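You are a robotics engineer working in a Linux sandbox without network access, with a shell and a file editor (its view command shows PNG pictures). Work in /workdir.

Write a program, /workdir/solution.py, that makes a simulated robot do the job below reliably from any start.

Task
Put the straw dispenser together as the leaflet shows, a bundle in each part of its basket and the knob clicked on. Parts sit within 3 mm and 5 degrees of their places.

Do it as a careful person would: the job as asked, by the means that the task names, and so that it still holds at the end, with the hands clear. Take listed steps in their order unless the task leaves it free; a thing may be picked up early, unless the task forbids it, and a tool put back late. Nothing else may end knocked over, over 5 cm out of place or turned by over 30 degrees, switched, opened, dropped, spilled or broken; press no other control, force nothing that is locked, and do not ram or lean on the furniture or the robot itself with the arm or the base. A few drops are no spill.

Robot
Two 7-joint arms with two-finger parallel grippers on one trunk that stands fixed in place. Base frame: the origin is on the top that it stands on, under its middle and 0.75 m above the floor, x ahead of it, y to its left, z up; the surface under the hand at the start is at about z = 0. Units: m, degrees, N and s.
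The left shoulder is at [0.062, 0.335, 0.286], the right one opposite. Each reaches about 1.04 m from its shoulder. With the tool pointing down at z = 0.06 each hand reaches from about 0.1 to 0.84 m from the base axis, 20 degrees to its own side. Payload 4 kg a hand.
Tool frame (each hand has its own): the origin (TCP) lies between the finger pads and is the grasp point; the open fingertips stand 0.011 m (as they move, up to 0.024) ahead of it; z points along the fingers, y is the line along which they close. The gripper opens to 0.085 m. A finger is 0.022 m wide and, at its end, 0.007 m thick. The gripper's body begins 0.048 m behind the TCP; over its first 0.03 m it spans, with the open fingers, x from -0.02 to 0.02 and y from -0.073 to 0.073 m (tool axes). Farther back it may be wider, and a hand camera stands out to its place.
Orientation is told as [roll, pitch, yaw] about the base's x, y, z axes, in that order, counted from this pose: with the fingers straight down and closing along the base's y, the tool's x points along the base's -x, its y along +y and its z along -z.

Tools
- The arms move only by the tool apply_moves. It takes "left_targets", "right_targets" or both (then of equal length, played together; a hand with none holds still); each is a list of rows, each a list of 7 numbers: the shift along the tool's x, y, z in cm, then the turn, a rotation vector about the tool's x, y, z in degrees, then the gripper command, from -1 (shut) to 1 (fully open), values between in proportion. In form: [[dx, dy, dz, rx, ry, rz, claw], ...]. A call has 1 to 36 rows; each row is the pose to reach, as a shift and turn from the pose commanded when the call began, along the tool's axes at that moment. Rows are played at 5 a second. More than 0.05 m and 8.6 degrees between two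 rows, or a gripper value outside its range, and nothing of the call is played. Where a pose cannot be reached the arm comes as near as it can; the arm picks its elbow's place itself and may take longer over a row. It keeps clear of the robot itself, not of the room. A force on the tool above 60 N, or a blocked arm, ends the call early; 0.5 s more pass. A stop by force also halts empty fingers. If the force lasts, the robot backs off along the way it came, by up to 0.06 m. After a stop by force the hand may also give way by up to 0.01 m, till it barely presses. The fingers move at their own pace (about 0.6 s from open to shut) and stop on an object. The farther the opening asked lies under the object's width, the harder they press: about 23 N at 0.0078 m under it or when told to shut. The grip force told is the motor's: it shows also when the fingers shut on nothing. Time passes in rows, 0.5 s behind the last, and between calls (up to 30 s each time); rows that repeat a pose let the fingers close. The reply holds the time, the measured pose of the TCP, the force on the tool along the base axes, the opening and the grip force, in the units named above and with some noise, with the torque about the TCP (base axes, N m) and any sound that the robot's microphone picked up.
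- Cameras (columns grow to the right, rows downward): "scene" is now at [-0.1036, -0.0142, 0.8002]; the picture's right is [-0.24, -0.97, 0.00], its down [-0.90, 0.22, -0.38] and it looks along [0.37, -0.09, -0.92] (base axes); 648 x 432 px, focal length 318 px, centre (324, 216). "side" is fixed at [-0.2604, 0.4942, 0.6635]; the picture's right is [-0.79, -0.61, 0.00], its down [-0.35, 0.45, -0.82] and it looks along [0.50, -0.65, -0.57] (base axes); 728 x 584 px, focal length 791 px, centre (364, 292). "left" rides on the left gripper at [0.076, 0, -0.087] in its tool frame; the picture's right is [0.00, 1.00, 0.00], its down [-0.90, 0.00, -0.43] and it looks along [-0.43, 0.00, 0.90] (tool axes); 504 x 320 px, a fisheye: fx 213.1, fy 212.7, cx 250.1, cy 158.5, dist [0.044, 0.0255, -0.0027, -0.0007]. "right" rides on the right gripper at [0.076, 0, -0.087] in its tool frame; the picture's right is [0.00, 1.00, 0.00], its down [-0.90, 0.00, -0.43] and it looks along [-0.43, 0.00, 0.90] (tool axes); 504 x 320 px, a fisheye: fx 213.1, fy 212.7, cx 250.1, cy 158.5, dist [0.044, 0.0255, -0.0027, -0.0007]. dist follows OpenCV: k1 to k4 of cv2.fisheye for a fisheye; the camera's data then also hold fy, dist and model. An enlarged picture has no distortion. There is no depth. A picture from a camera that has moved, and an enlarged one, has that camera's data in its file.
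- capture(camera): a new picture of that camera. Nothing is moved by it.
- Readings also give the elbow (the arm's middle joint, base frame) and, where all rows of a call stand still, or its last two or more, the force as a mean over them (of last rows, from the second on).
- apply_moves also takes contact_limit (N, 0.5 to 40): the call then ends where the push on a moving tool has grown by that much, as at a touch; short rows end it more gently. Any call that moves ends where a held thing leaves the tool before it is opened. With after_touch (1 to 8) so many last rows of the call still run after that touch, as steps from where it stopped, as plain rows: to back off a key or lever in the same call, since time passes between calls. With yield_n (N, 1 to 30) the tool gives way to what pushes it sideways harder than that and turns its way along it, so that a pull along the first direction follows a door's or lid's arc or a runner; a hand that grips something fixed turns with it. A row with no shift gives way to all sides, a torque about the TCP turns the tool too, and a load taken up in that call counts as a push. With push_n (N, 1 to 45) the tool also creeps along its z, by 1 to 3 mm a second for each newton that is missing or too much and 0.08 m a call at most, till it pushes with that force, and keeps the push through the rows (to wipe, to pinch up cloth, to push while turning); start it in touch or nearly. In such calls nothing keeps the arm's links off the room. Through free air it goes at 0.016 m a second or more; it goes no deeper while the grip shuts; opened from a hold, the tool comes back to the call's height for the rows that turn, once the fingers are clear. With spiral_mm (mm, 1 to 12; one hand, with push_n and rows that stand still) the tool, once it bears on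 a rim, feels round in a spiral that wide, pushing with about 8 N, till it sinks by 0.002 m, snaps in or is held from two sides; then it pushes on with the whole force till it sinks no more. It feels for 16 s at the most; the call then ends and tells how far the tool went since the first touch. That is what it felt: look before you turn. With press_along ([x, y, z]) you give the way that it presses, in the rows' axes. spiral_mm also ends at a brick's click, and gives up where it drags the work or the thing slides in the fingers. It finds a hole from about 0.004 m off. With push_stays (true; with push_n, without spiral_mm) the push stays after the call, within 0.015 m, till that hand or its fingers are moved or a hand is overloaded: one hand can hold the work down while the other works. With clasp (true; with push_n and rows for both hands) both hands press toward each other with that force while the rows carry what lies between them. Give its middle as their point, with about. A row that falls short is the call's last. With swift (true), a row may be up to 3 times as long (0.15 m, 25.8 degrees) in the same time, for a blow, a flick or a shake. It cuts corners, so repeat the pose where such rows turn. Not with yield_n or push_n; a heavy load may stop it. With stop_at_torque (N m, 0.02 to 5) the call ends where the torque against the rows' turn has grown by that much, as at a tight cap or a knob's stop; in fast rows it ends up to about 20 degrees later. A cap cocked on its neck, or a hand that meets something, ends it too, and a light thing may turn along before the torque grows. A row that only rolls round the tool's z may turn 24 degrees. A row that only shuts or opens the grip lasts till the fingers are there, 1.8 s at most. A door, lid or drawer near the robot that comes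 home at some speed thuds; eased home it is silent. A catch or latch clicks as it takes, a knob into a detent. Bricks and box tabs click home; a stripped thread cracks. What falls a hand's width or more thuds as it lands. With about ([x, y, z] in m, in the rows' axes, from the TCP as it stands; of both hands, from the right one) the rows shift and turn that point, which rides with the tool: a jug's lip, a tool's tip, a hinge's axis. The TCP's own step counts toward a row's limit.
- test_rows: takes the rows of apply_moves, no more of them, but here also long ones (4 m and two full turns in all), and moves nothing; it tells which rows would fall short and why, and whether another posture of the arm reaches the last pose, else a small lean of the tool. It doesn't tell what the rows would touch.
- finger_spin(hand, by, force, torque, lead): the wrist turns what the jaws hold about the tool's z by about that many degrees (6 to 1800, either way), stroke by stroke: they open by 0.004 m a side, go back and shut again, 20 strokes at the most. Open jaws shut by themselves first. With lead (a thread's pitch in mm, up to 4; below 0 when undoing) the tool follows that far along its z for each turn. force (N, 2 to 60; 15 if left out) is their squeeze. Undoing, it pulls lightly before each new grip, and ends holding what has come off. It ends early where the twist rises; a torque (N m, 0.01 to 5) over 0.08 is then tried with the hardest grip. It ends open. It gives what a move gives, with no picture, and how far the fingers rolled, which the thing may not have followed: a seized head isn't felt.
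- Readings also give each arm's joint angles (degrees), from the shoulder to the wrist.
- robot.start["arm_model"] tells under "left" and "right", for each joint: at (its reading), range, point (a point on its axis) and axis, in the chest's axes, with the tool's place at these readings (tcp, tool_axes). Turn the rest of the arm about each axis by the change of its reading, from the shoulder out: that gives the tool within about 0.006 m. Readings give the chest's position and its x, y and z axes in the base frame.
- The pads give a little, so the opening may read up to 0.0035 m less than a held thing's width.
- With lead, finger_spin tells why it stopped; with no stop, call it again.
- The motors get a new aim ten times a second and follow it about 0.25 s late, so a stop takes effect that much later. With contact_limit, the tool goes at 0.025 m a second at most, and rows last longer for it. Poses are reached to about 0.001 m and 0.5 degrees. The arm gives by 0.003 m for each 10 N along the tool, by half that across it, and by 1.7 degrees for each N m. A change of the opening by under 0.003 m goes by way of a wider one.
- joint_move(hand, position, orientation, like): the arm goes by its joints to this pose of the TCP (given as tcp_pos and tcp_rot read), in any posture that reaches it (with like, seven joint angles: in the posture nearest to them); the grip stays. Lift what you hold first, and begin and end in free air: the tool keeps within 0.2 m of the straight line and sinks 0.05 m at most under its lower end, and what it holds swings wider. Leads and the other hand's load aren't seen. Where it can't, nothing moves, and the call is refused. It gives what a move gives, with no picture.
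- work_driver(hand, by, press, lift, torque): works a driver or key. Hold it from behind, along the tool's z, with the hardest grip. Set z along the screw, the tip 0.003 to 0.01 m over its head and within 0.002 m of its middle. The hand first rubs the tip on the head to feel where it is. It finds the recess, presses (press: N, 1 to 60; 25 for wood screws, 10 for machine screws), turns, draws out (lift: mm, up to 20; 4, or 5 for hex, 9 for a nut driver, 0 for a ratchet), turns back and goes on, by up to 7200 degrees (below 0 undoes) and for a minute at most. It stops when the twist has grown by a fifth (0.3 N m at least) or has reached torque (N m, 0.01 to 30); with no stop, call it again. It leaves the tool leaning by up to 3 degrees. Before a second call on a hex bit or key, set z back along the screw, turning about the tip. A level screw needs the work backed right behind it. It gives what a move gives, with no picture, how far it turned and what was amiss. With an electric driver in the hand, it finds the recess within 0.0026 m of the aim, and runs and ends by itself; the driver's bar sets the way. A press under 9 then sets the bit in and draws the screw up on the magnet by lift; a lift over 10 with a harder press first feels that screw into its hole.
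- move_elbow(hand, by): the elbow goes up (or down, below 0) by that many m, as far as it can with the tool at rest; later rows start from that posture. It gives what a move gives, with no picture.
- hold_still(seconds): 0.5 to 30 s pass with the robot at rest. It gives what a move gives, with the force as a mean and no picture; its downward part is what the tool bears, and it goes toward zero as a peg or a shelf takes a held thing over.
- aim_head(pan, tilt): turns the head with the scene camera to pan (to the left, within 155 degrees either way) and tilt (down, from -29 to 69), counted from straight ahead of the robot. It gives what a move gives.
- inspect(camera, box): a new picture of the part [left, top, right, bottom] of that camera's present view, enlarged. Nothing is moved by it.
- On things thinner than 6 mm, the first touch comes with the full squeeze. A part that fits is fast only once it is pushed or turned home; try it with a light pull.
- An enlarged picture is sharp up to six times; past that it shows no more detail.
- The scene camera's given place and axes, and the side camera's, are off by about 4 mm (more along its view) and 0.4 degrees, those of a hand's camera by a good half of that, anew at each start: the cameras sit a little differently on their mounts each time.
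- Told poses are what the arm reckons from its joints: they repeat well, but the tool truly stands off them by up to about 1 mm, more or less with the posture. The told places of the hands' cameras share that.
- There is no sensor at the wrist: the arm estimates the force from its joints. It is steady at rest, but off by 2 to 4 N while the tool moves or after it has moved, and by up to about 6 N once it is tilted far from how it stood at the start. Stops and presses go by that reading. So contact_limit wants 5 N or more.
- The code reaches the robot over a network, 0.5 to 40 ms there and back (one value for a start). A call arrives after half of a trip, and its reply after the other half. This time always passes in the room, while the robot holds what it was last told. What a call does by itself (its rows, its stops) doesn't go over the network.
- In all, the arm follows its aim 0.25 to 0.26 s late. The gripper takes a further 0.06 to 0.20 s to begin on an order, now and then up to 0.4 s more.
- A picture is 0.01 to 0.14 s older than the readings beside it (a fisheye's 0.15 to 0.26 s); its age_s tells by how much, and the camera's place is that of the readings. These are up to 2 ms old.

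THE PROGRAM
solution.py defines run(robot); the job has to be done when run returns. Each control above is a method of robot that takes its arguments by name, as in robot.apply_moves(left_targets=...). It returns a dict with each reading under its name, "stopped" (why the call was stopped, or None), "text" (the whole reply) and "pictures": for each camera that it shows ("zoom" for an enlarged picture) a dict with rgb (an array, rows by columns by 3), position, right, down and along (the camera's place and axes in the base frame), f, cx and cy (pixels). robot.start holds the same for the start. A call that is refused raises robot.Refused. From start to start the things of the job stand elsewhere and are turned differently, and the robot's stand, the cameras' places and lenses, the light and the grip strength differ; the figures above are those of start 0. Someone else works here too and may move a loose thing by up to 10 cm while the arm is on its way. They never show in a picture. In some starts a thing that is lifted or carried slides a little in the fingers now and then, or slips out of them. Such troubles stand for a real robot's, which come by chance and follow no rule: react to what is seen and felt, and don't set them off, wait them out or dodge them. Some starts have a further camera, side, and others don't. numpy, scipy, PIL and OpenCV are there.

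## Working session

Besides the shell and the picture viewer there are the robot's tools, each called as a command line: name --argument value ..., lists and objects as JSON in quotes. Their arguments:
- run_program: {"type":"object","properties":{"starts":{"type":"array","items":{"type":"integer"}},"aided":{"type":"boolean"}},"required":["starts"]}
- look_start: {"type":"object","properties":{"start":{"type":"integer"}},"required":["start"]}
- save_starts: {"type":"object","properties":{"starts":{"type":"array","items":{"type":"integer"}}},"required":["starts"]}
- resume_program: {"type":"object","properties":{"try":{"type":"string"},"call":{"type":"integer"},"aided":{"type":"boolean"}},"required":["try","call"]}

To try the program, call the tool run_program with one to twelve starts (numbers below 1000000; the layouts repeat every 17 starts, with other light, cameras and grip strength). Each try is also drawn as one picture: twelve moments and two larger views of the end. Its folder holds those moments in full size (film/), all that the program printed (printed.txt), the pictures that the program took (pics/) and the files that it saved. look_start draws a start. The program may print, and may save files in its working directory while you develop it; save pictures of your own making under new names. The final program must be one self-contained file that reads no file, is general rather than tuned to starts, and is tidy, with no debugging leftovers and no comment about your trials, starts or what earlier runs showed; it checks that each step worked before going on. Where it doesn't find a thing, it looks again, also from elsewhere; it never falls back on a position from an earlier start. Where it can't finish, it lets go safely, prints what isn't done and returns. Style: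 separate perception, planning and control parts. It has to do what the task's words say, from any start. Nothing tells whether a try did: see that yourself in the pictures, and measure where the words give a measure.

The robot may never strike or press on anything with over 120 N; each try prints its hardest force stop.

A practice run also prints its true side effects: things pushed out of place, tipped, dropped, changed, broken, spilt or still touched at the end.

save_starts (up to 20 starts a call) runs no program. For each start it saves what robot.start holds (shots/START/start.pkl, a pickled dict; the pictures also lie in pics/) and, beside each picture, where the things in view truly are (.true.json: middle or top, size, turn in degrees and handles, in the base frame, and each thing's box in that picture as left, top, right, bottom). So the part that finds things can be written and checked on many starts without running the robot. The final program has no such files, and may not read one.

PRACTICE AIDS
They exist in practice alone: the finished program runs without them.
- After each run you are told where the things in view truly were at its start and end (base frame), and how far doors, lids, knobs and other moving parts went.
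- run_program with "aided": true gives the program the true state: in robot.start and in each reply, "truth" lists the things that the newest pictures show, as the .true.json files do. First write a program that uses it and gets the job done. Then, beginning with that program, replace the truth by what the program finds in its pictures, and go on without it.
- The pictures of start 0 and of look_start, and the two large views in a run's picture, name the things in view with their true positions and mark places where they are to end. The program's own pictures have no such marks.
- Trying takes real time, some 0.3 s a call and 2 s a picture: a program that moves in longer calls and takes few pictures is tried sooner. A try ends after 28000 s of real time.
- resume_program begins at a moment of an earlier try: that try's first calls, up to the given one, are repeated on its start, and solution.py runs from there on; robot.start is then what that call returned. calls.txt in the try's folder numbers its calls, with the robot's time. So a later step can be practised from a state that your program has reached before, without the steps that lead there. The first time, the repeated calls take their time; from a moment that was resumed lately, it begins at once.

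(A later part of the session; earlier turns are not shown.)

```bash
cd /workdir && wc -l src/*.py && cat build.sh && cat src/00_head.py src/10_view.py src/20_shape.py
```

```text
   60 src/00_head.py
  207 src/10_view.py
  151 src/20_shape.py
  302 src/30_find.py
  444 src/40_plan.py
  164 src/50_control.py
  405 src/60_job.py
 1733 total
#!/bin/sh
# ./build.sh [debug]: solution.py from src/*.py
cd /workdir; cat src/*.py > solution.py; [ "$1" = debug ] && cat dev/debug.py >> solution.py; python3 -c "import ast;ast.parse(open('solution.py').read())" && wc -l solution.py
"""Puts the straw dispenser together: jar into foot, basket into jar, three bundles, lid, knob.

The file has four parts. PERCEPTION fits models of the parts to the edges in pictures and maps what
else stands about. PLANNING picks hands, grasps and free paths. CONTROL drives the arms and cameras.
THE JOB strings these together, checks each step and repeats it where it did not work.
Lengths are in metres and angles in degrees, unless a name says otherwise.
"""
import copy
import heapq
from collections import namedtuple
from dataclasses import dataclass
from functools import cached_property, lru_cache, partial
from itertools import islice, product

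import cv2
import numpy as np
from scipy import ndimage
from scipy.optimize import least_squares
from scipy.spatial.transform import Rotation

MM = 0.001
UP = np.array([0.0, 0.0, 1.0])
HANDS = ('left', 'right')

Place = namedtuple('Place', 'base axis')    # of a part: the middle of its underside, and its own "up"
Pose = namedtuple('Pose', 'point axes')     # of a tool: the TCP, and its x, y and z as columns


def unit(v):
    return v / np.maximum(np.linalg.norm(v, axis=-1, keepdims=True), 1e-12)


def turn(rotation_vector):
    return Rotation.from_rotvec(rotation_vector, degrees=True).as_matrix()


def angle_between(a, b):
    return np.degrees(np.arccos(np.clip(np.dot(a, b), -1.0, 1.0)))


def heading(azimuth, tilt=90.0):
    """The unit vector that leans by tilt from the vertical toward the azimuth."""
    a, t = np.radians([azimuth, tilt])
    return np.array([np.sin(t) * np.cos(a), np.sin(t) * np.sin(a), np.cos(t)])


def axes_around(axis):
    """Right-handed axes, as columns, of which the last is the given one."""
    x = unit(np.cross([0.0, 1.0, 0.0] if abs(axis[1]) < 0.9 else [1.0, 0.0, 0.0], axis))
    return np.column_stack([x, np.cross(axis, x), axis])


def grid(*ranges):
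    return np.stack(np.meshgrid(*ranges, indexing='ij'), axis=-1).reshape(-1, len(ranges))


def apart(a, b):
    """The distance between two points as seen from above."""
    return float(np.hypot(a[0] - b[0], a[1] - b[1]))


# =====================================================================================================
# PERCEPTION
# =====================================================================================================

WORK_AREA = ((-0.08, 0.54), (-0.48, 0.48))      # where the parts are looked for: x and y
CAMERA_ON_TOOL = np.array([0.076, 0.0, -0.087])
CAMERA_AXES_ON_TOOL = np.array([[0.0, 1.0, 0.0], [-0.9036, 0.0, -0.4285], [-0.4285, 0.0, 0.9036]])

ABOVE_FINGERS = 0.11        # a hand camera's picture shows no finger above this slope below its axis


class View:
    """An undistorted picture with its camera. The mount error is a shift and a turn in camera axes."""

    def __init__(self, camera, picture, mount_error=np.zeros(6)):
        self.camera = camera
        self.rgb = np.asarray(picture['rgb'])
        self.focal = float(picture['f'])
        self.centre = np.array([picture['cx'], picture['cy']], float) - 0.5
        self.told_origin = np.asarray(picture['position'], float)
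        self.told_axes = Rotation.from_matrix([picture[k] for k in ('right', 'down', 'along')]).as_matrix()
        self.correct(mount_error)
        self.edge_fields = {}

    def correct(self, mount_error):
        self.origin = self.told_origin + mount_error[:3] @ self.told_axes
        self.axes = turn(mount_error[3:]) @ self.told_axes

    def shifted(self, shift):
        other = copy.copy(self)
        other.origin = self.origin + shift
        return other

    def pixels(self, points):
        local = (points - self.origin) @ self.axes.T
        return self.centre + self.focal * local[..., :2] / np.maximum(local[..., 2:], 1e-3)

    def on_level(self, pixels, height=0.0):
        """Where the rays through these pixels meet a level plane."""
        slopes = (pixels - self.centre) / self.focal
        rays = np.concatenate([slopes, np.ones_like(slopes[..., :1])], axis=-1) @ self.axes
        return self.origin + rays * (height - self.origin[2]) / np.minimum(rays[..., 2:], -1e-3)

    def shows(self, points, above_fingers=False, margin=0.005):
        pixels = self.pixels(points)
        rows, columns = self.rgb.shape[:2]
        if above_fingers and self.camera in HANDS:
            rows = min(rows, self.centre[1] + ABOVE_FINGERS * self.focal)
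        return np.all(np.abs(pixels / [columns, rows] - 0.5) < 0.5 - margin, axis=-1)

    def support(self, points, tangents, channel, blur):
        """For rows of points, how well the picture has an edge along each tangent, and which are in view."""
        local, along = (points - np.float32(self.origin)) @ np.float32(self.axes.T), tangents @ np.float32(self.axes.T)
        depth = np.maximum(local[..., 2], 1e-3)
        x, y = local[..., 0] / depth, local[..., 1] / depth
        dx, dy = along[..., 0] - x * along[..., 2], along[..., 1] - y * along[..., 2]
        columns, rows = x * self.focal + float(self.centre[0]), y * self.focal + float(self.centre[1])
        field = self.edge_field(channel, blur * self.focal / float(depth[:, 0].mean()))
        edge = cv2.remap(field, columns, rows, cv2.INTER_LINEAR)
        seen = (columns > 0) & (rows > 0) & (columns < field.shape[1] - 1) & (rows < field.shape[0] - 1)
        return (edge[..., 0] * (dy * dy - dx * dx) - edge[..., 1] * 2 * dx * dy) / (dx * dx + dy * dy + 1e-9), seen

    def sample(self, image, points):
        """The values of an image of this view's size at a two-dimensional array of points."""
        return cv2.remap(image, self.pixels(points).astype(np.float32), None, cv2.INTER_LINEAR)

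    def red(self):
        red, green, blue = cv2.split(cv2.GaussianBlur(self.rgb.astype(np.float32), (0, 0), 0.8))
        return red - 2 * green + blue > 0.1 * (red + green + blue + 30)

    def edge_field(self, channel, blur):
        """Edges, blurred by so many pixels, as (cos, sin) of twice their normal's angle: 1 on a clear edge."""
        level = int(round(2 * np.log2(max(blur, 1.0))))
        if (channel, level) not in self.edge_fields:
            sigma = 2 ** (level / 2)
            if channel == 'red':
                field = doubled_gradient(np.float32(self.red())[..., None], sigma)
                field /= np.sqrt(np.linalg.norm(field, axis=2, keepdims=True)) + 1e-9
            else:
                field = cv2.GaussianBlur(self.thin_edges, (0, 0), sigma)
            field *= np.float32(2.5 * sigma)
            self.edge_fields[channel, level] = field / np.maximum(1, np.linalg.norm(field, axis=2, keepdims=True))
        return self.edge_fields[channel, level]

    @cached_property
    def thin_edges(self):
        """Edges one pixel wide. All that stand out from the picture's grain count alike."""
        field = doubled_gradient(self.rgb.astype(np.float32), 1.2)
        energy = np.linalg.norm(field, axis=2) + 1e-9
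        normal = 0.5 * np.arctan2(field[..., 1], field[..., 0])
        rows, columns = np.indices(energy.shape, dtype=np.float32)
        ahead, behind = (cv2.remap(energy, columns + s * np.cos(normal), rows + s * np.sin(normal), cv2.INTER_LINEAR)
                         for s in (1, -1))
        grain = max(5 * np.percentile(energy[self.rgb.any(axis=2)], 40), 0.2)
        weight = ((energy >= ahead) & (energy > behind)) * energy / (energy ** 2 + grain ** 2)
        return np.float32(field * (weight * np.maximum(np.abs(np.cos(normal)), np.abs(np.sin(normal))))[..., None])


def doubled_gradient(image, sigma):
    """The squared gradient as a vector of twice its angle, so that both senses of an edge are alike."""
    dx, dy = (ndimage.gaussian_filter(image, (sigma, sigma, 0), order=order) for order in ((0, 1, 0), (1, 0, 0)))
    return np.stack([(dx * dx - dy * dy).mean(axis=2), (2 * dx * dy).mean(axis=2)], axis=2)


def stitch(pictures):
    """Joins enlargements that were taken from one place into one picture."""
    focal = float(np.mean([p['f'] for p in pictures]))
    corners = np.array([(np.array([[0, 0], p['rgb'].shape[1::-1]]) - [p['cx'], p['cy']]) / p['f'] for p in pictures])
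    low, high = corners[:, 0].min(axis=0) * focal, corners[:, 1].max(axis=0) * focal
    size = tuple(int(v) for v in high - low)
    total, weights = np.zeros(size[::-1] + (3,), np.float32), np.zeros(size[::-1], np.float32)
    for picture, (corner, _) in zip(pictures, corners):
        scale = focal / picture['f']
        warp = np.column_stack([scale * np.eye(2), corner * focal - low + 0.5 * (scale - 1)])
        inner = np.pad(np.ones(np.subtract(picture['rgb'].shape[:2], 4), np.uint8), 2)
        weight = cv2.warpAffine(cv2.distanceTransform(inner, cv2.DIST_L1, 3) ** 2, warp, size)
        total += cv2.warpAffine(picture['rgb'].astype(np.float32), warp, size, flags=cv2.INTER_CUBIC) * weight[..., None]
        weights += weight
    rgb = np.clip(total / np.maximum(weights, 1e-6)[..., None], 0, 255).astype(np.uint8)
    return dict(pictures[0], rgb=rgb[4:-4, 4:-4], f=focal, cx=-low[0] - 4, cy=-low[1] - 4)


# ---- The counter top: it calibrates the cameras, and shows where there is room ------------------------

def level_grid(step, height=0.0, margin=0.0):
    xs, ys = (np.arange(low - margin, high + margin, step) for low, high in WORK_AREA)
    return grid(xs, ys, [height]).reshape(len(xs), len(ys), 3)


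def ground_masks(view):
    """The pixels that look like the counter top, and those that look like the wooden board."""
    smooth = cv2.medianBlur(view.rgb, 5).astype(np.float32) + 4
    points = level_grid(0.01)
    colours = view.sample(smooth, points)[view.shows(points, above_fingers=True)]
    plain = colours[np.ptp(colours, axis=1) < 0.3 * colours.max(axis=1)]
    if len(plain) < 20:
        return np.zeros(smooth.shape[:2], bool), np.zeros(smooth.shape[:2], bool)
    dark = plain[plain.sum(axis=1) < 1.45 * np.percentile(plain.sum(axis=1), 25)]
    red, green, blue = cv2.split(np.log(smooth / np.median(dark, axis=0)))
    counter = (green < 0.52) & (green > -1.0) & (np.abs(red - green) < 0.14) & (np.abs(blue - green) < 0.17)
    wood = (red - green > 0.14) & (red - green < 0.6) & (green - blue > 0.18) & (green > -0.4)
    return counter, wood


def counter_texture(view, points, step):
    """The grain of the counter at a grid of points, and where this view shows it."""
    def blurred(image, width):
        return cv2.GaussianBlur(image * weight, (0, 0), width / step) / (cv2.GaussianBlur(weight, (0, 0), width / step) + 1e-3)

    grey = cv2.GaussianBlur(np.log(view.rgb.astype(np.float32).mean(axis=2) + 10), (0, 0), 0.8)
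    flat = view.sample(grey, points)
    valid = view.shows(points, above_fingers=True) & (view.sample(np.float32(ground_masks(view)[0]), points) > 0.5)
    valid = ndimage.binary_closing(valid, iterations=round(3 * MM / step))
    weight = np.float32(ndimage.binary_erosion(valid, iterations=round(6 * MM / step)))
    return (blurred(flat, 1.2 * MM) - blurred(flat, 6 * MM)) * weight, weight > 0


def match_texture(first, second, reach, half=20):
    """Cells of the first texture with the places, in cells, where the second has the same grain."""
    both = ndimage.uniform_filter(np.float32(first[1] & second[1]), 2 * half) > 0.9
    edge = half + reach + 1
    for i, j in grid(*(np.arange(edge, n - edge, 30) for n in both.shape)):
        if not both[i, j]:
            continue
        patch = first[0][i - half:i + half + 1, j - half:j + half + 1]
        around = second[0][i - half - reach:i + half + reach + 1, j - half - reach:j + half + reach + 1]
        likeness = cv2.matchTemplate(around, patch, cv2.TM_CCOEFF_NORMED)
        a, b = np.unravel_index(likeness.argmax(), likeness.shape)
        if likeness[a, b] > 0.6 and 0 < min(a, b) and max(a, b) < 2 * reach:
            lines = np.array([likeness[a - 1:a + 2, b], likeness[a, b - 1:b + 2]])
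            fine = 0.5 * (lines[:, 0] - lines[:, 2]) / np.minimum(lines @ [1, -2, 1], -1e-6)
            yield (i, j), np.array([i + a, j + b]) - reach + fine


def calibrate(views):
    """Finds how each camera sits on its mount, such that all views agree on the counter's grain."""
    cameras = sorted({view.camera for view in views})
    spread = np.array([[2.5 * MM] * 3 + [0.25] * 3 if c in HANDS else [5 * MM] * 3 + [0.4] * 3 for c in cameras])
    posture = np.array([0.3 * MM] * 3 + [0.04] * 3)
    corner = np.array([WORK_AREA[0][0], WORK_AREA[1][0]])

    def apply(x):
        mounts = dict(zip(cameras, x[:spread.size].reshape(-1, 6) * spread))
        for view, own in zip(views, x[spread.size:].reshape(-1, 6)):
            view.correct(mounts[view.camera] + own * posture)
        return mounts

    def misfit(x):
        apply(x)
        gaps = np.concatenate([(a.on_level(at_a) - b.on_level(at_b))[:, :2] for a, b, at_a, at_b in pairs]) / MM
        squares = np.sum(gaps ** 2, axis=1, keepdims=True) + 1e-9
        return np.concatenate([(gaps * np.sqrt(np.log1p(squares / 0.3) / squares)).ravel(), x])

    x = np.zeros(spread.size + 6 * len(views))
    for reach in (20, 4):
        textures = [counter_texture(view, level_grid(MM), MM) for view in views]
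        pairs = []
        for i, j in zip(*np.triu_indices(len(views), 1)):
            cells = np.array(list(match_texture(textures[i], textures[j], reach)))
            if len(cells):
                points = np.pad(corner + cells * MM, [(0, 0), (0, 0), (0, 1)])
                pairs.append((views[i], views[j], views[i].pixels(points[:, 0]), views[j].pixels(points[:, 1])))
        if pairs:
            x = least_squares(misfit, x, max_nfev=25, ftol=1e-4).x
    return apply(x)


# ---- The parts: solids of revolution, fitted to the edges in pictures ---------------------------------

class Shape:
    """The profile goes round the section as (radius, height, crease), in mm. The crease tells how well
    that circle shows where it is not on the outline."""
    CELL, RIM, POINTS = 0.25 * MM, 0.03, 160

    def __init__(self, profile, outline=1.0, clear=False, channel='colour', blank=(0, 0)):
        self.corners = np.array(profile, float)[:, :2] * MM
        self.creases = np.array(profile, float)[:, 2]
        self.radius, self.height = self.corners.max(axis=0)
        self.outline, self.clear, self.channel, self.blank = outline, clear, channel, np.array(blank) * MM
        self.detail = (0.7 if channel == 'red' else 0.25) * MM      # how closely the profile suits the real edges
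        self.contours = {}
        section = np.zeros(np.int32([self.height + 2 * self.RIM, self.radius + self.RIM] / np.float64(self.CELL)), np.uint8)
        cv2.fillPoly(section, [np.int32(np.round((self.corners + [0, self.RIM]) / self.CELL))], 1)
        self.distances = self.CELL * (ndimage.distance_transform_edt(1 - section) - ndimage.distance_transform_edt(section))

    def middle(self, place):
        return place.base + 0.5 * self.height * place.axis

    def top(self, place):
        return place.base + self.height * place.axis

    def distance(self, place, points):
        """How far the points lie outside the part, up to about RIM."""
        offsets = points - place.base
        height = offsets @ place.axis
        radius = np.sqrt(np.maximum(np.einsum('...i,...i', offsets, offsets) - height ** 2, 0))
        cells = [np.clip(v / self.CELL + 0.5, 0, n - 1).astype(int)
                 for v, n in zip((height + self.RIM, radius), self.distances.shape)]
        return self.distances[tuple(cells)]

    def resting(self, axis, ground):
        """The height of the part's middle when it rests on level ground with this axis."""
        across = np.sqrt(max(1 - axis[2] ** 2, 0))
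        return ground + np.max(self.corners[:, 0] * across - (self.corners[:, 1] - self.height / 2) * axis[2])

    def skin(self, place, step=6 * MM):
        """Points all over the part's surface."""
        rings = [a + (b - a) * s for a, b in zip(self.corners, np.roll(self.corners, -1, axis=0))
                 for s in np.arange(0, 1, step / max(np.linalg.norm(b - a), step))]
        local = [[r * np.cos(a), r * np.sin(a), z] for r, z in rings
                 for a in np.linspace(0, 2 * np.pi, 1 + int(2 * np.pi * r / step), endpoint=False)]
        return place.base + np.array(local) @ axes_around(place.axis).T

    def contour(self, slant, octave):
        """Points and tangents of the edges seen by a camera in the part's own x-z plane."""
        if (slant, octave) not in self.contours:
            eye = 2.0 ** (octave / 4) * heading(0, slant) + [0, 0, self.height / 2]
            points, tangents, weights = map(np.concatenate, zip(*self.circles(eye), *self.flanks(eye)))
            rays = unit(eye - points)
            weights = weights * np.linalg.norm(np.cross(rays, tangents), axis=1)
            weights[(points[:, 2] > self.blank[0]) & (points[:, 2] < self.blank[1])] = 0
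            if not self.clear:
                steps = np.geomspace(0.5 * MM, np.hypot(self.height, 2 * self.radius), 50)[:, None, None]
                hidden = self.distance(Place(np.zeros(3), UP), points + steps * rays).min(axis=0) < -2.5 * self.CELL
                weights[hidden] = 0
            chosen = np.searchsorted(np.cumsum(weights), (np.arange(self.POINTS) + 0.5) / self.POINTS * weights.sum())
            self.contours[slant, octave] = np.float32([points[chosen], tangents[chosen]])
        return self.contours[slant, octave]

    def circles(self, eye, count=120):
        angles = (np.arange(count) + 0.5) * 2 * np.pi / count
        outward = np.column_stack([np.cos(angles), np.sin(angles), np.zeros(count)])
        sides = self.corners - np.roll(self.corners, 1, axis=0)
        for (radius, height), crease, before, after in zip(self.corners, self.creases, sides, np.roll(sides, -1, axis=0)):
            points = radius * outward + height * UP
            facing = [np.sum((eye - points) * (rise * outward - run * UP), axis=1) > 0 for run, rise in (before, after)]
            weights = np.maximum(crease, self.outline * (facing[0] != facing[1]) * (not self.clear))
            yield points, np.cross(UP, outward), weights * 2 * np.pi * radius / count

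    def flanks(self, eye, count=30):
        shares = (np.arange(count)[:, None] + 0.5) / count
        for (r0, z0), (r1, z1) in zip(self.corners, np.roll(self.corners, -1, axis=0)):
            if z1 > z0 and max(r0, r1) > 0:
                cosine = (r0 + (eye[2] - z0) * (r1 - r0) / (z1 - z0)) / max(eye[0], 1e-6)
                for sine in np.sqrt(1 - cosine ** 2) * np.array([1, -1]) if abs(cosine) < 1 else ():
                    start, end = np.array([[r0 * cosine, r0 * sine, z0], [r1 * cosine, r1 * sine, z1]])
                    yield (start + shares * (end - start), np.tile(unit(end - start), (count, 1)),
                           np.full(count, self.outline * np.linalg.norm(end - start) / count))

    def edges(self, eye, middles, axes, stride=1):
        """The contours for many places at once, in the base frame."""
        toward = eye - middles
        distance = np.linalg.norm(toward, axis=1)
        slants = np.degrees(np.arccos(np.clip(np.sum(toward * axes, axis=1) / distance, -1, 1)))
        keys = np.round(slants / 2).astype(int) * 100 + np.round(4 * np.log2(distance)).astype(int) + 50
        kinds, index = np.unique(keys, return_inverse=True)
        local = np.array([self.contour(2 * (k // 100), k % 100 - 50)[:, ::stride] for k in kinds])[index]
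        y = unit(np.cross(axes, toward) + 1e-9)
        frames = np.float32(np.stack([np.cross(y, axes), y, axes], axis=1))
        return np.float32(middles - 0.5 * self.height * axes)[:, None] + local[:, 0] @ frames, local[:, 1] @ frames


def likeness(shape, views, middles, axes, blur, stride=1):
    """For each place, the share of the shape's edges that the views show: 1 at best, about 0 by chance."""
    total, count = np.zeros(len(middles)), np.zeros(len(middles))
    for view in views:
        near = np.flatnonzero(view.shows(middles, margin=-0.3))
        for batch in np.array_split(near, 1 + len(near) // 4000) if len(near) else ():
            points, tangents = shape.edges(view.origin, middles[batch], axes[batch], stride)
            support, seen = view.support(points, tangents, shape.channel, blur)
            total[batch] += support.mean(axis=1)
            count[batch] += seen.mean(axis=1)
    return total / np.maximum(count, 0.7 * min(len(views), 2))


def climb(score, spread, blurs, samples=80):
    """Seeks the offsets, of about this spread, with the best score, while the blur is made finer."""
    random = np.random.default_rng(0)
    spread = np.asarray(spread, float)
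    mean, cover = np.zeros(len(spread)), np.eye(len(spread))
    ranks = np.log(samples / 5 + 0.5) - np.log(np.arange(1, samples // 5 + 1))
    for blur in blurs:
        steps = random.standard_normal((samples // 2, len(spread))) @ np.linalg.cholesky(cover).T
        steps = np.concatenate([steps, -steps])
        best = steps[np.argsort(-score((mean + steps) * spread, blur))[:len(ranks)]]
        mean = mean + ranks @ best / ranks.sum()
        cover = 0.25 * cover + 0.75 * (best.T * ranks) @ best / ranks.sum() + 1e-9 * np.eye(len(spread))
    return mean * spread, float(score(mean[None] * spread, blurs[-1])[0])


def fit(shape, views, place, shifts, turns=(), blur=2 * MM, finest=0.3 * MM, rounds=14):
    """Shifts and turns a shape about its middle to suit the views. Shifts and turns are vectors that
    give both a freedom and its likely size. Returns the place and its likeness."""
    shifts, turns = np.reshape(shifts, (-1, 3)), np.reshape(turns, (-1, 3))

    def moved(offsets):
        swing = Rotation.from_rotvec(offsets[:, len(shifts):] @ turns, degrees=True)
        return shape.middle(place) + offsets[:, :len(shifts)] @ shifts, swing.apply(place.axis)

    offsets, score = climb(lambda x, b: likeness(shape, views, *moved(x), b, 2 if b > 1.5 * finest else 1),
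                           np.ones(len(shifts) + len(turns)), np.maximum(np.geomspace(blur, finest / 2, rounds), finest))
    (middle,), (axis,) = moved(offsets[None])
    return Place(middle - 0.5 * shape.height * axis, axis), score


FOOT = Shape([(0, 0, 0), (50, 0, 0.2), (50, 8, 1), (30.5, 22, 1), (28.5, 20, 0.3), (28.5, 8, 0.5), (0, 8, 0)],
             outline=0.25)
JAR = Shape([(0, 0, 0), (28, 0, 0.5), (28, 118, 1), (25.8, 118, 1), (25, 116, 0), (25, 4, 1), (0, 4, 0)], clear=True)
BASKET = Shape([(0, 0, 0), (24.5, 0, 0.1), (24.5, 36, 1), (23, 36, 1), (23, 2, 0), (3, 2, 0), (3, 150.5, 0),
                (1.8, 152, 1), (0, 152, 0)], outline=0.6)
BUNDLE = Shape([(0, 0, 0), (7.9, 0, 0), (7.9, 39, 1), (7.9, 63, 1), (7.9, 102, 0), (0, 102, 0)],
               channel='red', blank=(39.1, 62.9))
LID = Shape([(3.6, 0, 1), (24.5, 0, 0.3), (24.5, 6, 0), (28, 6, 0.2), (28, 14, 1), (18, 19.5, 0), (3.6, 21.7, 2)],
            outline=0.3)
KNOB = Shape([(0, 12, 0), (3, 12, 0), (3, 2, 0), (4.5, 0, 1), (8.8, 0, 1), (12, 4, 0.1), (12, 16.2, 0.1), (9, 22, 1),
              (0, 22.7, 0)])
JAR_RIM = Shape([(28, 0, 0), (28, 2, 1), (25.8, 2, 1), (25, 0, 0)], outline=0, clear=True)
```

```bash
cd /workdir && cat src/40_plan.py
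```

```text
# =====================================================================================================
# PLANNING
# =====================================================================================================

FINGERS_DOWN = np.diag([-1.0, 1.0, -1.0])
CRUISE = 0.19       # an empty hand travels at least this high, above all the parts
APPROACH = 0.06     # the straight way into a grasp and out of it
HOVER = 0.02        # a part is aimed from this far above where it first meets the dispenser
BASKET_RIM, STRAW_TOP, LID_SEAT, JAR_TOP, ROD_TOP = 0.048, 0.117, 0.12, 0.126, 0.164      # in the dispenser, above the foot's underside
BUNDLE_RING = 0.013
PAD_HALF = 0.011
STEEPEST_HAND = 66   # the greatest tilt of a hand near the counter


@dataclass(eq=False)
class Part:
    name: str
    shape: Shape
    tilts: tuple        # at which it may lie about, besides upright
    width: float        # between the pads
    opening: float      # of the fingers round it
    tips: float         # height of the fingertips on it in a grip along its axis
    waist: tuple        # the heights between which it has that width
    crosswise: tuple    # heights at which it may be gripped aslant
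    steepest: float     # the greatest slant of a grip in which it may be put in
    leans: tuple        # tilts at which it may be put down
    mouth: float        # height of its base where it first meets the dispenser
    seat: float         # height of its base when it is in place
    place: Place = None
    seated: bool = False


def parts_in_order():
    """The steps of the leaflet that follow the foot."""
    jar = Part('jar', JAR, tilts=(10, 90), width=0.056, opening=0.074, tips=0.092, waist=(0, 0.118),
               crosswise=(0.08, 0.065, 0.095, 0.04), steepest=0, leans=(0, 90), mouth=0.022, seat=0.008)
    basket = Part('basket', BASKET, tilts=(11, 95), width=0.006, opening=0.034, tips=0.124, waist=(0.04, 0.15),
                  crosswise=(0.12, 0.09, 0.065), steepest=0, leans=(0, 10, 95), mouth=JAR_TOP, seat=0.012)
    bundles = [Part(f'bundle {n}', BUNDLE, tilts=(90,), width=0.0163, opening=0.034, tips=0.091, waist=(0, 0.102),
                    crosswise=(0.096, 0.08, 0.05), steepest=90, leans=(0, 90), mouth=ROD_TOP, seat=0.015) for n in (1, 2, 3)]
    lid = Part('lid', LID, tilts=(12, 180), width=0.056, opening=0.074, tips=0.0075, waist=(0.006, 0.014),
               crosswise=(0.01,), steepest=0, leans=(0, 20, 60, 72, 170), mouth=ROD_TOP, seat=LID_SEAT)
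    knob = Part('knob', KNOB, tilts=(90, 120, 180), width=0.024, opening=0.042, tips=0.004, waist=(0.004, 0.016),
                crosswise=(0.011,), steepest=90, leans=(0, 15, 90, 170), mouth=ROD_TOP, seat=0.152)
    return [jar, basket, *bundles, lid, knob]


def shifted(pose, shift):
    return Pose(pose.point + shift, pose.axes)


def backed_off(pose, distance=APPROACH):
    return shifted(pose, -distance * pose.axes[:, 2])


def in_tool(tool, place):
    return Place((place.base - tool.point) @ tool.axes, place.axis @ tool.axes)


def in_room(tool, held):
    return Place(tool.point + tool.axes @ held.base, tool.axes @ held.axis)


def swing(a, b):
    """The least turn that takes one direction to another."""
    return turn(unit(np.cross(a, b)) * angle_between(a, b))


def cheapest_first(options, *further_costs):
    """Yields (total cost, option) in rising order, working the dear further costs out only where needed."""
    heap = [(cost, i, 0) for i, (cost, _) in enumerate(options) if np.isfinite(cost)]
    heapq.heapify(heap)
    while heap and np.isfinite(heap[0][0]):
        cost, i, done = heapq.heappop(heap)
        if done < len(further_costs):
            heapq.heappush(heap, (cost + further_costs[done](options[i][1]), i, done + 1))
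        else:
            yield cost, options[i][1]


# ---- The hand and the arm -------------------------------------------------------------------------------

def tips_ahead(opening):
    """How far the fingertips stand ahead of the TCP: they swing forward as they close."""
    return 0.024 - 0.0572 + np.sqrt(0.0572 ** 2 - (opening / 2 - 0.0055) ** 2)


def box_skin(low, high, step):
    points = grid(*(np.linspace(a, b, 2 + int((b - a) / step)) for a, b in zip(low, high)))
    return points[np.any(np.isclose(points, low) | np.isclose(points, high), axis=1)]


@lru_cache(maxsize=None)
def hand_skin(opening, with_pads=True):
    """Points on the hand, its camera and the wrist, in the tool frame."""
    gap, tip = opening / 2 / MM, tips_ahead(opening) / MM
    half = [box_skin((-20, 0, -95), (20, 30, -48), 8), box_skin((-20, 30, -95), (20, 65 + 0.19 * gap, -42), 9),
            box_skin((-13, gap + 8, -48), (13, gap + 30, tip - 40), 9)]
    if with_pads:
        half += [box_skin((-11, gap, tip - 38), (11, gap + 13.5, tip - 6), 6), box_skin((-11, gap, tip - 6), (11, gap + 7, tip), 5)]
    mounts = [box_skin((38, -18, -115), (97, 18, -80), 10), box_skin((30, -45, -165), (75, 45, -135), 13),
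              box_skin((-58, -17, -122), (-33, 17, -83), 10)]
    wrist = [(38 if z > -135 else 46) * heading(azimuth) + z * UP
             for z in (-88, -105, -125, *range(-145, -380, -26)) for azimuth in range(0, 360, 20)]
    return np.concatenate([*half, np.concatenate(half) * [1, -1, 1], *mounts, wrist]) * MM


def laden_skin(part, held):
    return np.concatenate([hand_skin(part.width), part.shape.skin(held, 0.008)])


def swept(points, poses):
    return np.concatenate([pose.point + points @ pose.axes.T for pose in poses])


class Reach:
    """An arm with its elbow up. Twist is the tool's roll from where the camera points away from the shoulder."""
    UPPER, FORE, HAND = 0.4208, 0.3143, 0.3094

    def __init__(self, hand):
        self.side = 1 if hand == 'left' else -1     # the right arm is the left one's mirror image
        self.shoulder = np.array([0.062, 0.335 * self.side, 0.286])

    def links(self, point, along):
        span = point - self.HAND * along - self.shoulder
        length, way = np.linalg.norm(span), unit(span)
        out = np.clip((self.UPPER ** 2 - self.FORE ** 2 + length ** 2) / (2 * length), -self.UPPER, self.UPPER)
        upper = out * way + np.sqrt(self.UPPER ** 2 - out ** 2) * unit(UP - way[2] * way)
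        return upper, span - upper

    def pose(self, point, along, twist):
        y = unit(np.cross(along, self.links(point, along)[1]))
        return Pose(np.asarray(point, float), np.column_stack([np.cross(y, along), y, along]) @ turn(twist * UP))

    def twist(self, pose):
        roll = self.pose(pose.point, pose.axes[:, 2], 0).axes.T @ pose.axes
        return np.degrees(np.arctan2(roll[1, 0], roll[0, 0]))

    def joints(self, pose):
        """The joint angles for a pose with the fingers down."""
        upper, fore = map(unit, self.links(pose.point, pose.axes[:, 2]))
        return [-self.side * np.degrees(np.arctan2(fore[1], fore[0])), np.degrees(np.arcsin(upper @ unit(fore * [1, 1, 0]))),
                0.0, angle_between(upper, fore), 0.0, angle_between(fore, pose.axes[:, 2]), self.side * self.twist(pose)]

    def strain(self, pose, most_twist=140, least_bend=24):
        """A cost that grows toward the arm's limits and is infinite beyond them."""
        upper, fore = self.links(pose.point, pose.axes[:, 2])
        length, bend, twist = np.linalg.norm(upper + fore), angle_between(unit(fore), pose.axes[:, 2]), abs(self.twist(pose))
        margin = min((length - 0.255) / 0.05, (0.722 - length) / 0.04, (bend - least_bend) / 20, (113 - bend) / 10,
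                     (np.hypot(*(upper + fore)[:2]) - 0.09) / 0.08, (most_twist - twist) / 50)
        return np.inf if margin < 0 else 0.3 * max(1 - margin, 0) ** 2

    def glide(self, start, start_twist, goal, via=None, step=0.035):
        """Poses, a row apart, from one pose to another. The wrist turns the way that its limits allow."""
        via = (start.point + goal.point) / 2 if via is None else via
        twist = self.twist(goal)
        count = 1 + int(max(np.linalg.norm(goal.point - start.point) / step, abs(twist - start_twist) / 7.5))
        while count < 150:
            poses = [self.pose((1 - s) ** 2 * start.point + 2 * s * (1 - s) * via + s ** 2 * goal.point,
                               unit((1 - s) * start.axes[:, 2] + s * goal.axes[:, 2]), (1 - s) * start_twist + s * twist)
                     for s in np.linspace(0, 1, count + 1)]
            excess = max(max(np.linalg.norm(b.point - a.point) / 1.2 / step, turn_between(a, b) / 7.8)
                         for a, b in zip(poses, poses[1:]))
            if excess <= 1:
                return poses[1:]
            count = 1 + int(count * excess)
        return None


def turn_between(a, b):
    return np.degrees(np.arccos(np.clip((np.sum(a.axes * b.axes) - 1) / 2, -1, 1)))


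def straight(start, goal, step):
    """Poses, a row apart, along a straight line, for moves that turn the tool little."""
    roll = Rotation.from_matrix(goal.axes @ start.axes.T).as_rotvec(degrees=True)
    count = 1 + int(max(np.linalg.norm(goal.point - start.point) / step, np.linalg.norm(roll) / 5))
    return [Pose(start.point + s * (goal.point - start.point), turn(s * roll) @ start.axes)
            for s in np.arange(1, count + 1) / count]


# ---- What stands in the way -------------------------------------------------------------------------------

def box(middle, half, axes=np.eye(3)):
    """The distance from a box, as a function of points."""
    def distance(points):
        x, y, z = (np.abs(points @ axis - np.dot(middle, axis)) - reach for axis, reach in zip(axes.T, half))
        outside = np.sqrt(np.maximum(x, 0) ** 2 + np.maximum(y, 0) ** 2 + np.maximum(z, 0) ** 2)
        return outside + np.minimum(np.maximum(np.maximum(x, y), z), 0)
    return distance


MAST_FOOT = Shape([(0, 0, 0), (62, 0, 0), (62, 45, 0), (40, 45, 0), (40, 90, 0), (0, 90, 0)])
ROBOT_BODY = [partial(MAST_FOOT.distance, upright([0, 0, 0])), box([-0.0225, 0, 0.095], [0.0975, 0.026, 0.01]),
              box([-0.09, 0, 0.4], [0.02, 0.02, 0.32], turn([0, -16.7, 0])),
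              *(box([0.05, y, 0.17], [0.055, 0.055, 0.17]) for y in (0.335, -0.335))]


class Room:
    """The counter with all that stands on it."""

    def __init__(self, parts):
        self.parts = parts
        self.foot = None
        self.furnish(None, None)
        self.set_clutter(np.zeros(level_grid(CLUTTER_STEP).shape[:2]))

    def furnish(self, board, leaflet):
        self.floors, self.blocks, self.fixtures = [lambda points: points[..., 2]], [], list(ROBOT_BODY)
        if board is not None:
            origin, axes = board * [1, 1, 0], turn(board[2] * UP)
            self.floors.append(box(origin, [*BOARD_HALF, BOARD_TOP], axes))
            self.blocks.append(box(origin + axes @ BLOCK_TOP * [1, 1, 0], [*BLOCK_HALF, BLOCK_TOP[2]], axes))
        if leaflet is not None:
            origin, axes = leaflet * [1, 1, 0], turn(leaflet[2] * UP)
            rise, behind = axes @ LEAFLET_RISE, axes @ np.cross([0, 1, 0], unit(LEAFLET_RISE))
            self.fixtures.append(box(origin + rise / 2 + 0.1 * behind, [0.1, LEAFLET_HALF_WIDTH, np.linalg.norm(rise) / 2],
                                     np.column_stack([behind, axes[:, 1], unit(rise)])))
            self.fixtures.append(lambda points: origin[0] + rise[0] + 0.05 - points[..., 0])

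    def set_clutter(self, heights):
        """Beyond the work area, clutter is taken to stand everywhere."""
        filled = np.arange(0.5, 22) * CLUTTER_STEP < np.pad(heights, 1, constant_values=CLUTTER_TOP)[..., None]
        outside, inside = (np.maximum(ndimage.distance_transform_edt(cells) - 0.5, 0) for cells in (~filled, filled))
        self.clutter_gaps = CLUTTER_STEP * (outside - inside)

    def clutter(self, points):
        cells = (points - [WORK_AREA[0][0], WORK_AREA[1][0], 0]) / CLUTTER_STEP + [1, 1, -0.5]
        return ndimage.map_coordinates(self.clutter_gaps, np.moveaxis(cells, -1, 0), order=1, mode='nearest')

    def solids(self, without=None):
        """The foot and the parts whose places are known, as (shape, place)."""
        known = [(part.shape, part.place) for part in self.parts if part is not without and part.place is not None]
        return known if self.foot is None else [(FOOT, self.foot), *known]

    def taken(self, points, margin=3 * MM, with_block=True):
        """Which points lie in or just by a known thing."""
        return np.any([distance(points) < margin for distance in self.fixtures + with_block * self.blocks] +
                      [encloses(shape, place, points, margin) for shape, place in self.solids()], axis=0)

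    def ground(self, point):
        """The height of the ground under a point: the counter's or the board's."""
        return BOARD_TOP * any(floor(point * [1, 1, 0]) < 0 for floor in self.floors[1:])

    def cost(self, points, without=None, comfort=0.02):
        """Grows as the points near things and is infinite where they touch one. Clutter, whose shape is
        only roughly known, never forbids; the ground, which is known best, may be neared the most."""
        gaps = [4 * floor(points).min() for floor in self.floors] + [thing(points).min() for thing in self.blocks + self.fixtures]
        gaps += [shape.distance(place, points).min() for shape, place in self.solids(without)]
        if min(gaps) < 0.5 * MM:
            return np.inf
        gaps = np.array([*gaps, self.clutter(points).min()])
        return float(np.sum(np.maximum(1 - gaps / comfort, 0) ** 2))

    def open_spots(self, without):
        """Places on level ground with room round them, as (cost, point), the nearer the foot the cheaper."""
        ring = np.array([radius * heading(azimuth) for radius in (0.02, 0.045) for azimuth in range(0, 360, 30)])
        spots = []
        for spot in grid(np.arange(0.12, 0.42, 0.03), np.arange(-0.3, 0.34, 0.03), [0.0]):
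            levels = {self.ground(point) for point in spot + ring}
            if len(levels) == 1:
                spot = spot + levels.pop() * UP
                around = np.concatenate([spot + ring + level * UP for level in (0.01, 0.04, 0.09)])
                spots.append((self.cost(around, without, comfort=0.03) + 0.5 * apart(spot, self.foot.base), spot))
        return sorted((entry for entry in spots if np.isfinite(entry[0])), key=lambda entry: entry[0])


# ---- Grasps, deliveries, viewpoints and routes ----------------------------------------------------------------

# A direct plan delivers into the dispenser, any other onto the counter, for a better grip from there.
Plan = namedtuple('Plan', 'hand place grip grasp direct delivery')


class Planner:
    def __init__(self, room):
        self.room = room
        self.reach = {hand: Reach(hand) for hand in HANDS}

    def plans(self, part, seats, hand_out, shunned):
        """Ways to take a part up and deliver it, the best first."""
        grips = list(self.grips(part))
        spots = lru_cache(maxsize=None)(lambda: self.rests(part, seats))
        options = []
        for place in [part.place, flipped(BUNDLE, part.place)] if part.shape is BUNDLE else [part.place]:
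            across = np.cross(UP, place.axis)
            y = unit(across) if np.linalg.norm(across) > 0.02 else np.array([0.0, 1.0, 0.0])
            frames = np.column_stack([np.cross(y, place.axis), y, place.axis]) @ turn(np.arange(0, 360, 15)[:, None] * UP)
            for (i, (cost, slant, grip)), axes in product(enumerate(grips), frames):
                grasp = Pose(place.base + axes @ grip.point, axes @ grip.axes)
                tilt = angle_between(grasp.axes[:, 2], -UP)
                if tilt < STEEPEST_HAND:
                    cost += 0.15 * (tilt / 45) ** 2 + (abs(grasp.axes[2, 1]) if slant else 0)
                    for hand, direct in product(HANDS, (True, False) if slant <= part.steepest else (False,)):
                        tried = sum(other.hand == hand and turn_between(other.grasp, grasp) < 25 for other in shunned)
                        options.append((cost + 0.1 * (hand != hand_out) + 0.7 * (not direct) + 0.4 * tried,
                                        Plan(hand, place, i, grasp, direct, None)))

        @lru_cache(maxsize=None)
        def delivery(hand, i, direct):
            held = in_tool(grips[i][2], upright([0, 0, 0]))
            haste = 1 + sum(not plan.direct for plan in shunned)
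            ways = self.insertions(hand, part, held, seats) if direct else self.set_downs(hand, part, held, spots(), haste=haste)
            return next(ways, (np.inf, None))

        for _, plan in cheapest_first(options, lambda plan: self.strain(plan.hand, plan.grasp),
                                      lambda plan: self.grasp_cost(part, plan.grasp),
                                      lambda plan: delivery(plan.hand, plan.grip, plan.direct)[0]):
            yield plan._replace(delivery=delivery(plan.hand, plan.grip, plan.direct)[1])

    def strain(self, hand, pose):
        return self.reach[hand].strain(pose) + self.reach[hand].strain(backed_off(pose))

    @staticmethod
    def grips(part):
        """Tool poses on a part that stands at the origin, as (cost, slant from its axis, pose)."""
        ahead = tips_ahead(part.width)
        yield 0.0, 0, Pose((part.tips + ahead) * UP, FINGERS_DOWN)
        waist = np.linspace(*part.waist, 50)[:, None] * UP
        for slant, side, (rank, height) in product(range(15, 180, 15), (1, -1), enumerate(part.crosswise)):
            axes = turn([0, side * slant, 0]) @ FINGERS_DOWN
            for depth in np.array([-4, -1, 2, 5, 9, 14]) * MM:
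                grip = Pose(height * UP + (depth - ahead) * axes[:, 2], axes)
                x, _, z = ((waist - grip.point) @ axes).T
                bite = np.minimum(PAD_HALF - np.abs(x), ahead - z).max()    # how far inside the pads' border it touches them
                gap = part.shape.distance(upright([0, 0, 0]), swept(hand_skin(part.width, False), [grip])).min()
                if bite > 3 * MM and gap > 4 * MM:
                    yield 0.15 * (min(slant, 60) / 45) ** 2 + 0.05 * rank + 0.18 * PAD_HALF / bite - 5 * depth, slant, grip

    def grasp_cost(self, part, grasp):
        way_in = swept(hand_skin(part.opening), [backed_off(grasp, share * APPROACH) for share in (0, 0.33, 0.67, 1)])
        lifted = part.shape.skin(part.place, 0.01) - APPROACH * grasp.axes[:, 2]
        return self.room.cost(np.concatenate([way_in, swept(hand_skin(part.width), [grasp]), lifted]), without=part)

    def insertions(self, hand, part, held, seats, now=None):
        """Tool poses that put a held part on one of the seats, as (cost, pose), the best first."""
        options = []
        for seat, spin in product(seats, range(0, 360, 15)):
            axes = turn(spin * UP) @ swing(FINGERS_DOWN @ held.axis, UP) @ FINGERS_DOWN
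            radial = abs(axes[:, 1] @ unit((seat - self.room.foot.base) * [1, 1, 0]))     # a finger would be by the rod
            cost = np.inf if radial > (0.3 if axes[2, 2] < -0.6 else 0.55) else radial
            pose = self.release_pose(part, held, seat, axes)
            if part.shape is BUNDLE:    # it should be between the dividers when it is let go
                cost += 40 * max(in_room(pose, held).base[2] - self.room.foot.base[2] - BASKET_RIM + 3 * MM, 0)
            cost += self.reach[hand].strain(pose) + self.reach[hand].strain(self.hover_pose(part, held, pose))
            options.append((cost + self.wrist_turn(hand, now, pose), pose))
        return cheapest_first(options, lambda pose: 0.3 * self.room.cost(swept(hand_skin(part.opening), [pose, backed_off(pose, 0.03)]), part))

    def release_pose(self, part, held, seat, axes):
        """Where the hand lets go: with the part on its seat or, for a bundle, with the fingers just over the jar."""
        pose = Pose(seat - axes @ held.base, axes)
        if part.shape is not BUNDLE:
            return pose
        x, y, z = (swept(hand_skin(part.width), [pose]) - self.room.foot.base).T
        return shifted(pose, (JAR_TOP + 2.5 * MM - z[np.hypot(x, y) < JAR.radius + 6 * MM].min()) * UP)

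    def hover_pose(self, part, held, pose, above=HOVER):
        return shifted(pose, (self.room.foot.base[2] + part.mouth + above - in_room(pose, held).base[2]) * UP)

    def wrist_turn(self, hand, now, pose):
        return 0.0 if now is None else abs(self.reach[hand].twist(pose) - self.reach[hand].twist(now)) / 1500

    def rests(self, part, seats):
        """Open spots from which a hand that reaches the dispenser can take the part along its axis."""
        height = part.tips + tips_ahead(part.width)
        held = in_tool(Pose(height * UP, FINGERS_DOWN), upright([0, 0, 0]))
        able = [self.reach[hand] for hand in HANDS if next(self.insertions(hand, part, held, seats), None)]
        spots = [(cost + min((reach.strain(reach.pose(spot + height * UP, -UP, 0)) for reach in able), default=0), spot)
                 for cost, spot in self.room.open_spots(part)]
        spread = []
        for cost, spot in sorted(spots, key=lambda entry: entry[0]):
            if np.isfinite(cost) and all(apart(spot, other) > 0.05 for _, other in spread):
                spread.append((cost, spot))
        return spread[:20]

    def righting_cost(self, part, place):
        """How hard it would be to take a lying part aslant, in order to stand it up."""
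        if place.axis[2] > 0.5:
            return 0.0
        top = unit(place.axis * [1, 1, 0])
        along, y = -unit(0.7 * top + UP), np.cross(top, UP)
        pose = Pose(part.shape.middle(place) - 0.03 * along, np.column_stack([np.cross(y, along), y, along]))
        cost = min(self.strain(hand, pose) for hand in HANDS)
        return min(1.0, cost if cost > 1 else cost + self.room.cost(swept(hand_skin(part.opening), [pose]), part))

    def set_downs(self, hand, part, held, spots, now=None, haste=1):
        """Tool poses that put a held part down on one of the spots, the more upright the more haste there is."""
        options = []
        slant = angle_between(held.axis, -UP)
        for lean in (lean for lean in part.leans if -20 < slant - lean < STEEPEST_HAND):
            top = turn(lean * unit(np.cross(held.axis, -UP))) @ held.axis
            axes = swing(FINGERS_DOWN @ top, UP) @ FINGERS_DOWN
            point = part.shape.resting(axes @ held.axis, 0) * UP - axes @ part.shape.middle(held)
            if point[2] + (hand_skin(part.width) @ axes[2]).min() > MM:
                spins = turn(np.arange(0, 360, 30)[:, None] * UP)
                options += [(cost + haste * (lean / 100 + (lean / 90) ** 2), Pose(spot + spin @ point, spin @ axes))
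                            for (cost, spot), spin in product(spots, spins)]

        def crowding(pose):
            points = [swept(hand_skin(part.width), [pose]), swept(hand_skin(part.opening), [pose, backed_off(pose)])]
            return self.room.cost(np.concatenate(points), part)

        return cheapest_first(options, lambda pose: self.strain(hand, pose) + self.wrist_turn(hand, now, pose), crowding,
                              lambda pose: 3 * self.righting_cost(part, in_room(pose, held)))

    def viewpoint(self, hand, now, target, slopes, skin, without=None):
        """A pose from which the hand's camera sees the target, from above or from one of the slopes aside."""
        options = []
        for slope, spin, height in product(slopes, range(0, 360, 20), np.arange(CRUISE, 0.37, 0.025)):
            axes = turn(spin * UP) @ FINGERS_DOWN
            rise = height - CAMERA_ON_TOOL[2] - target[2]
            right, down, depth = CAMERA_AXES_ON_TOOL @ (-(slope + UP) @ axes)
            if rise > 0.14 and abs(right) < 0.65 * depth and -0.53 * depth < down < 0.05 * depth:
                pose = Pose(target + rise * (slope + UP) - axes @ CAMERA_ON_TOOL, axes)
                hidden = np.max(unit(skin[skin[:, 2] > 0] - CAMERA_ON_TOOL) @ unit(-(slope + UP) @ axes)) > np.cos(0.032 / rise)
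                options.append((2 * height + 0.5 * apart(pose.point, now.point) + hidden, pose))

        def further_cost(pose):
            cost = self.reach[hand].strain(pose) + 2 * self.wrist_turn(hand, now, pose)
            return cost + self.room.cost(swept(skin, [pose]), without, comfort=0.03) if np.isfinite(cost) else cost

        return cheapest_first(options, further_cost)

    def route(self, hand, start, twist, goal, skin, without=None, lowest=CRUISE):
        """Rows from one pose to another: up, across at the lowest free height, and down."""
        reach = self.reach[hand]
        floor = max(min(start.point[2], goal.point[2]), lowest)
        sides = [None, *(np.array([x, (start.point[1] + goal.point[1]) / 2, 0]) for x in (0.2, 0.36, 0.5))]
        options = [(2 * (height - floor) + 0.1 * (side is not None), (height, side))
                   for height, side in product(np.arange(floor, 0.46, 0.025), sides)]
        routes = {}

        def further_cost(option):
            height, side = option
            ends = [shifted(pose, max(height - pose.point[2], 0) * UP) for pose in (start, goal)]
            via = None if side is None else side + max(end.point[2] for end in ends) * UP
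            across = reach.glide(ends[0], twist + (reach.twist(ends[0]) - twist + 180) % 360 - 180, ends[1], via)
            if across is None or any(np.isinf(reach.strain(pose, 200, 12)) for pose in across):
                return np.inf
            routes[id(option)] = straight(start, ends[0], 0.025) + across + straight(ends[1], goal, 0.025)
            return self.room.cost(swept(skin, [ends[0], *across]), without, comfort=0.03)

        return next((routes[id(option)] for _, option in cheapest_first(options, further_cost)), None)
```

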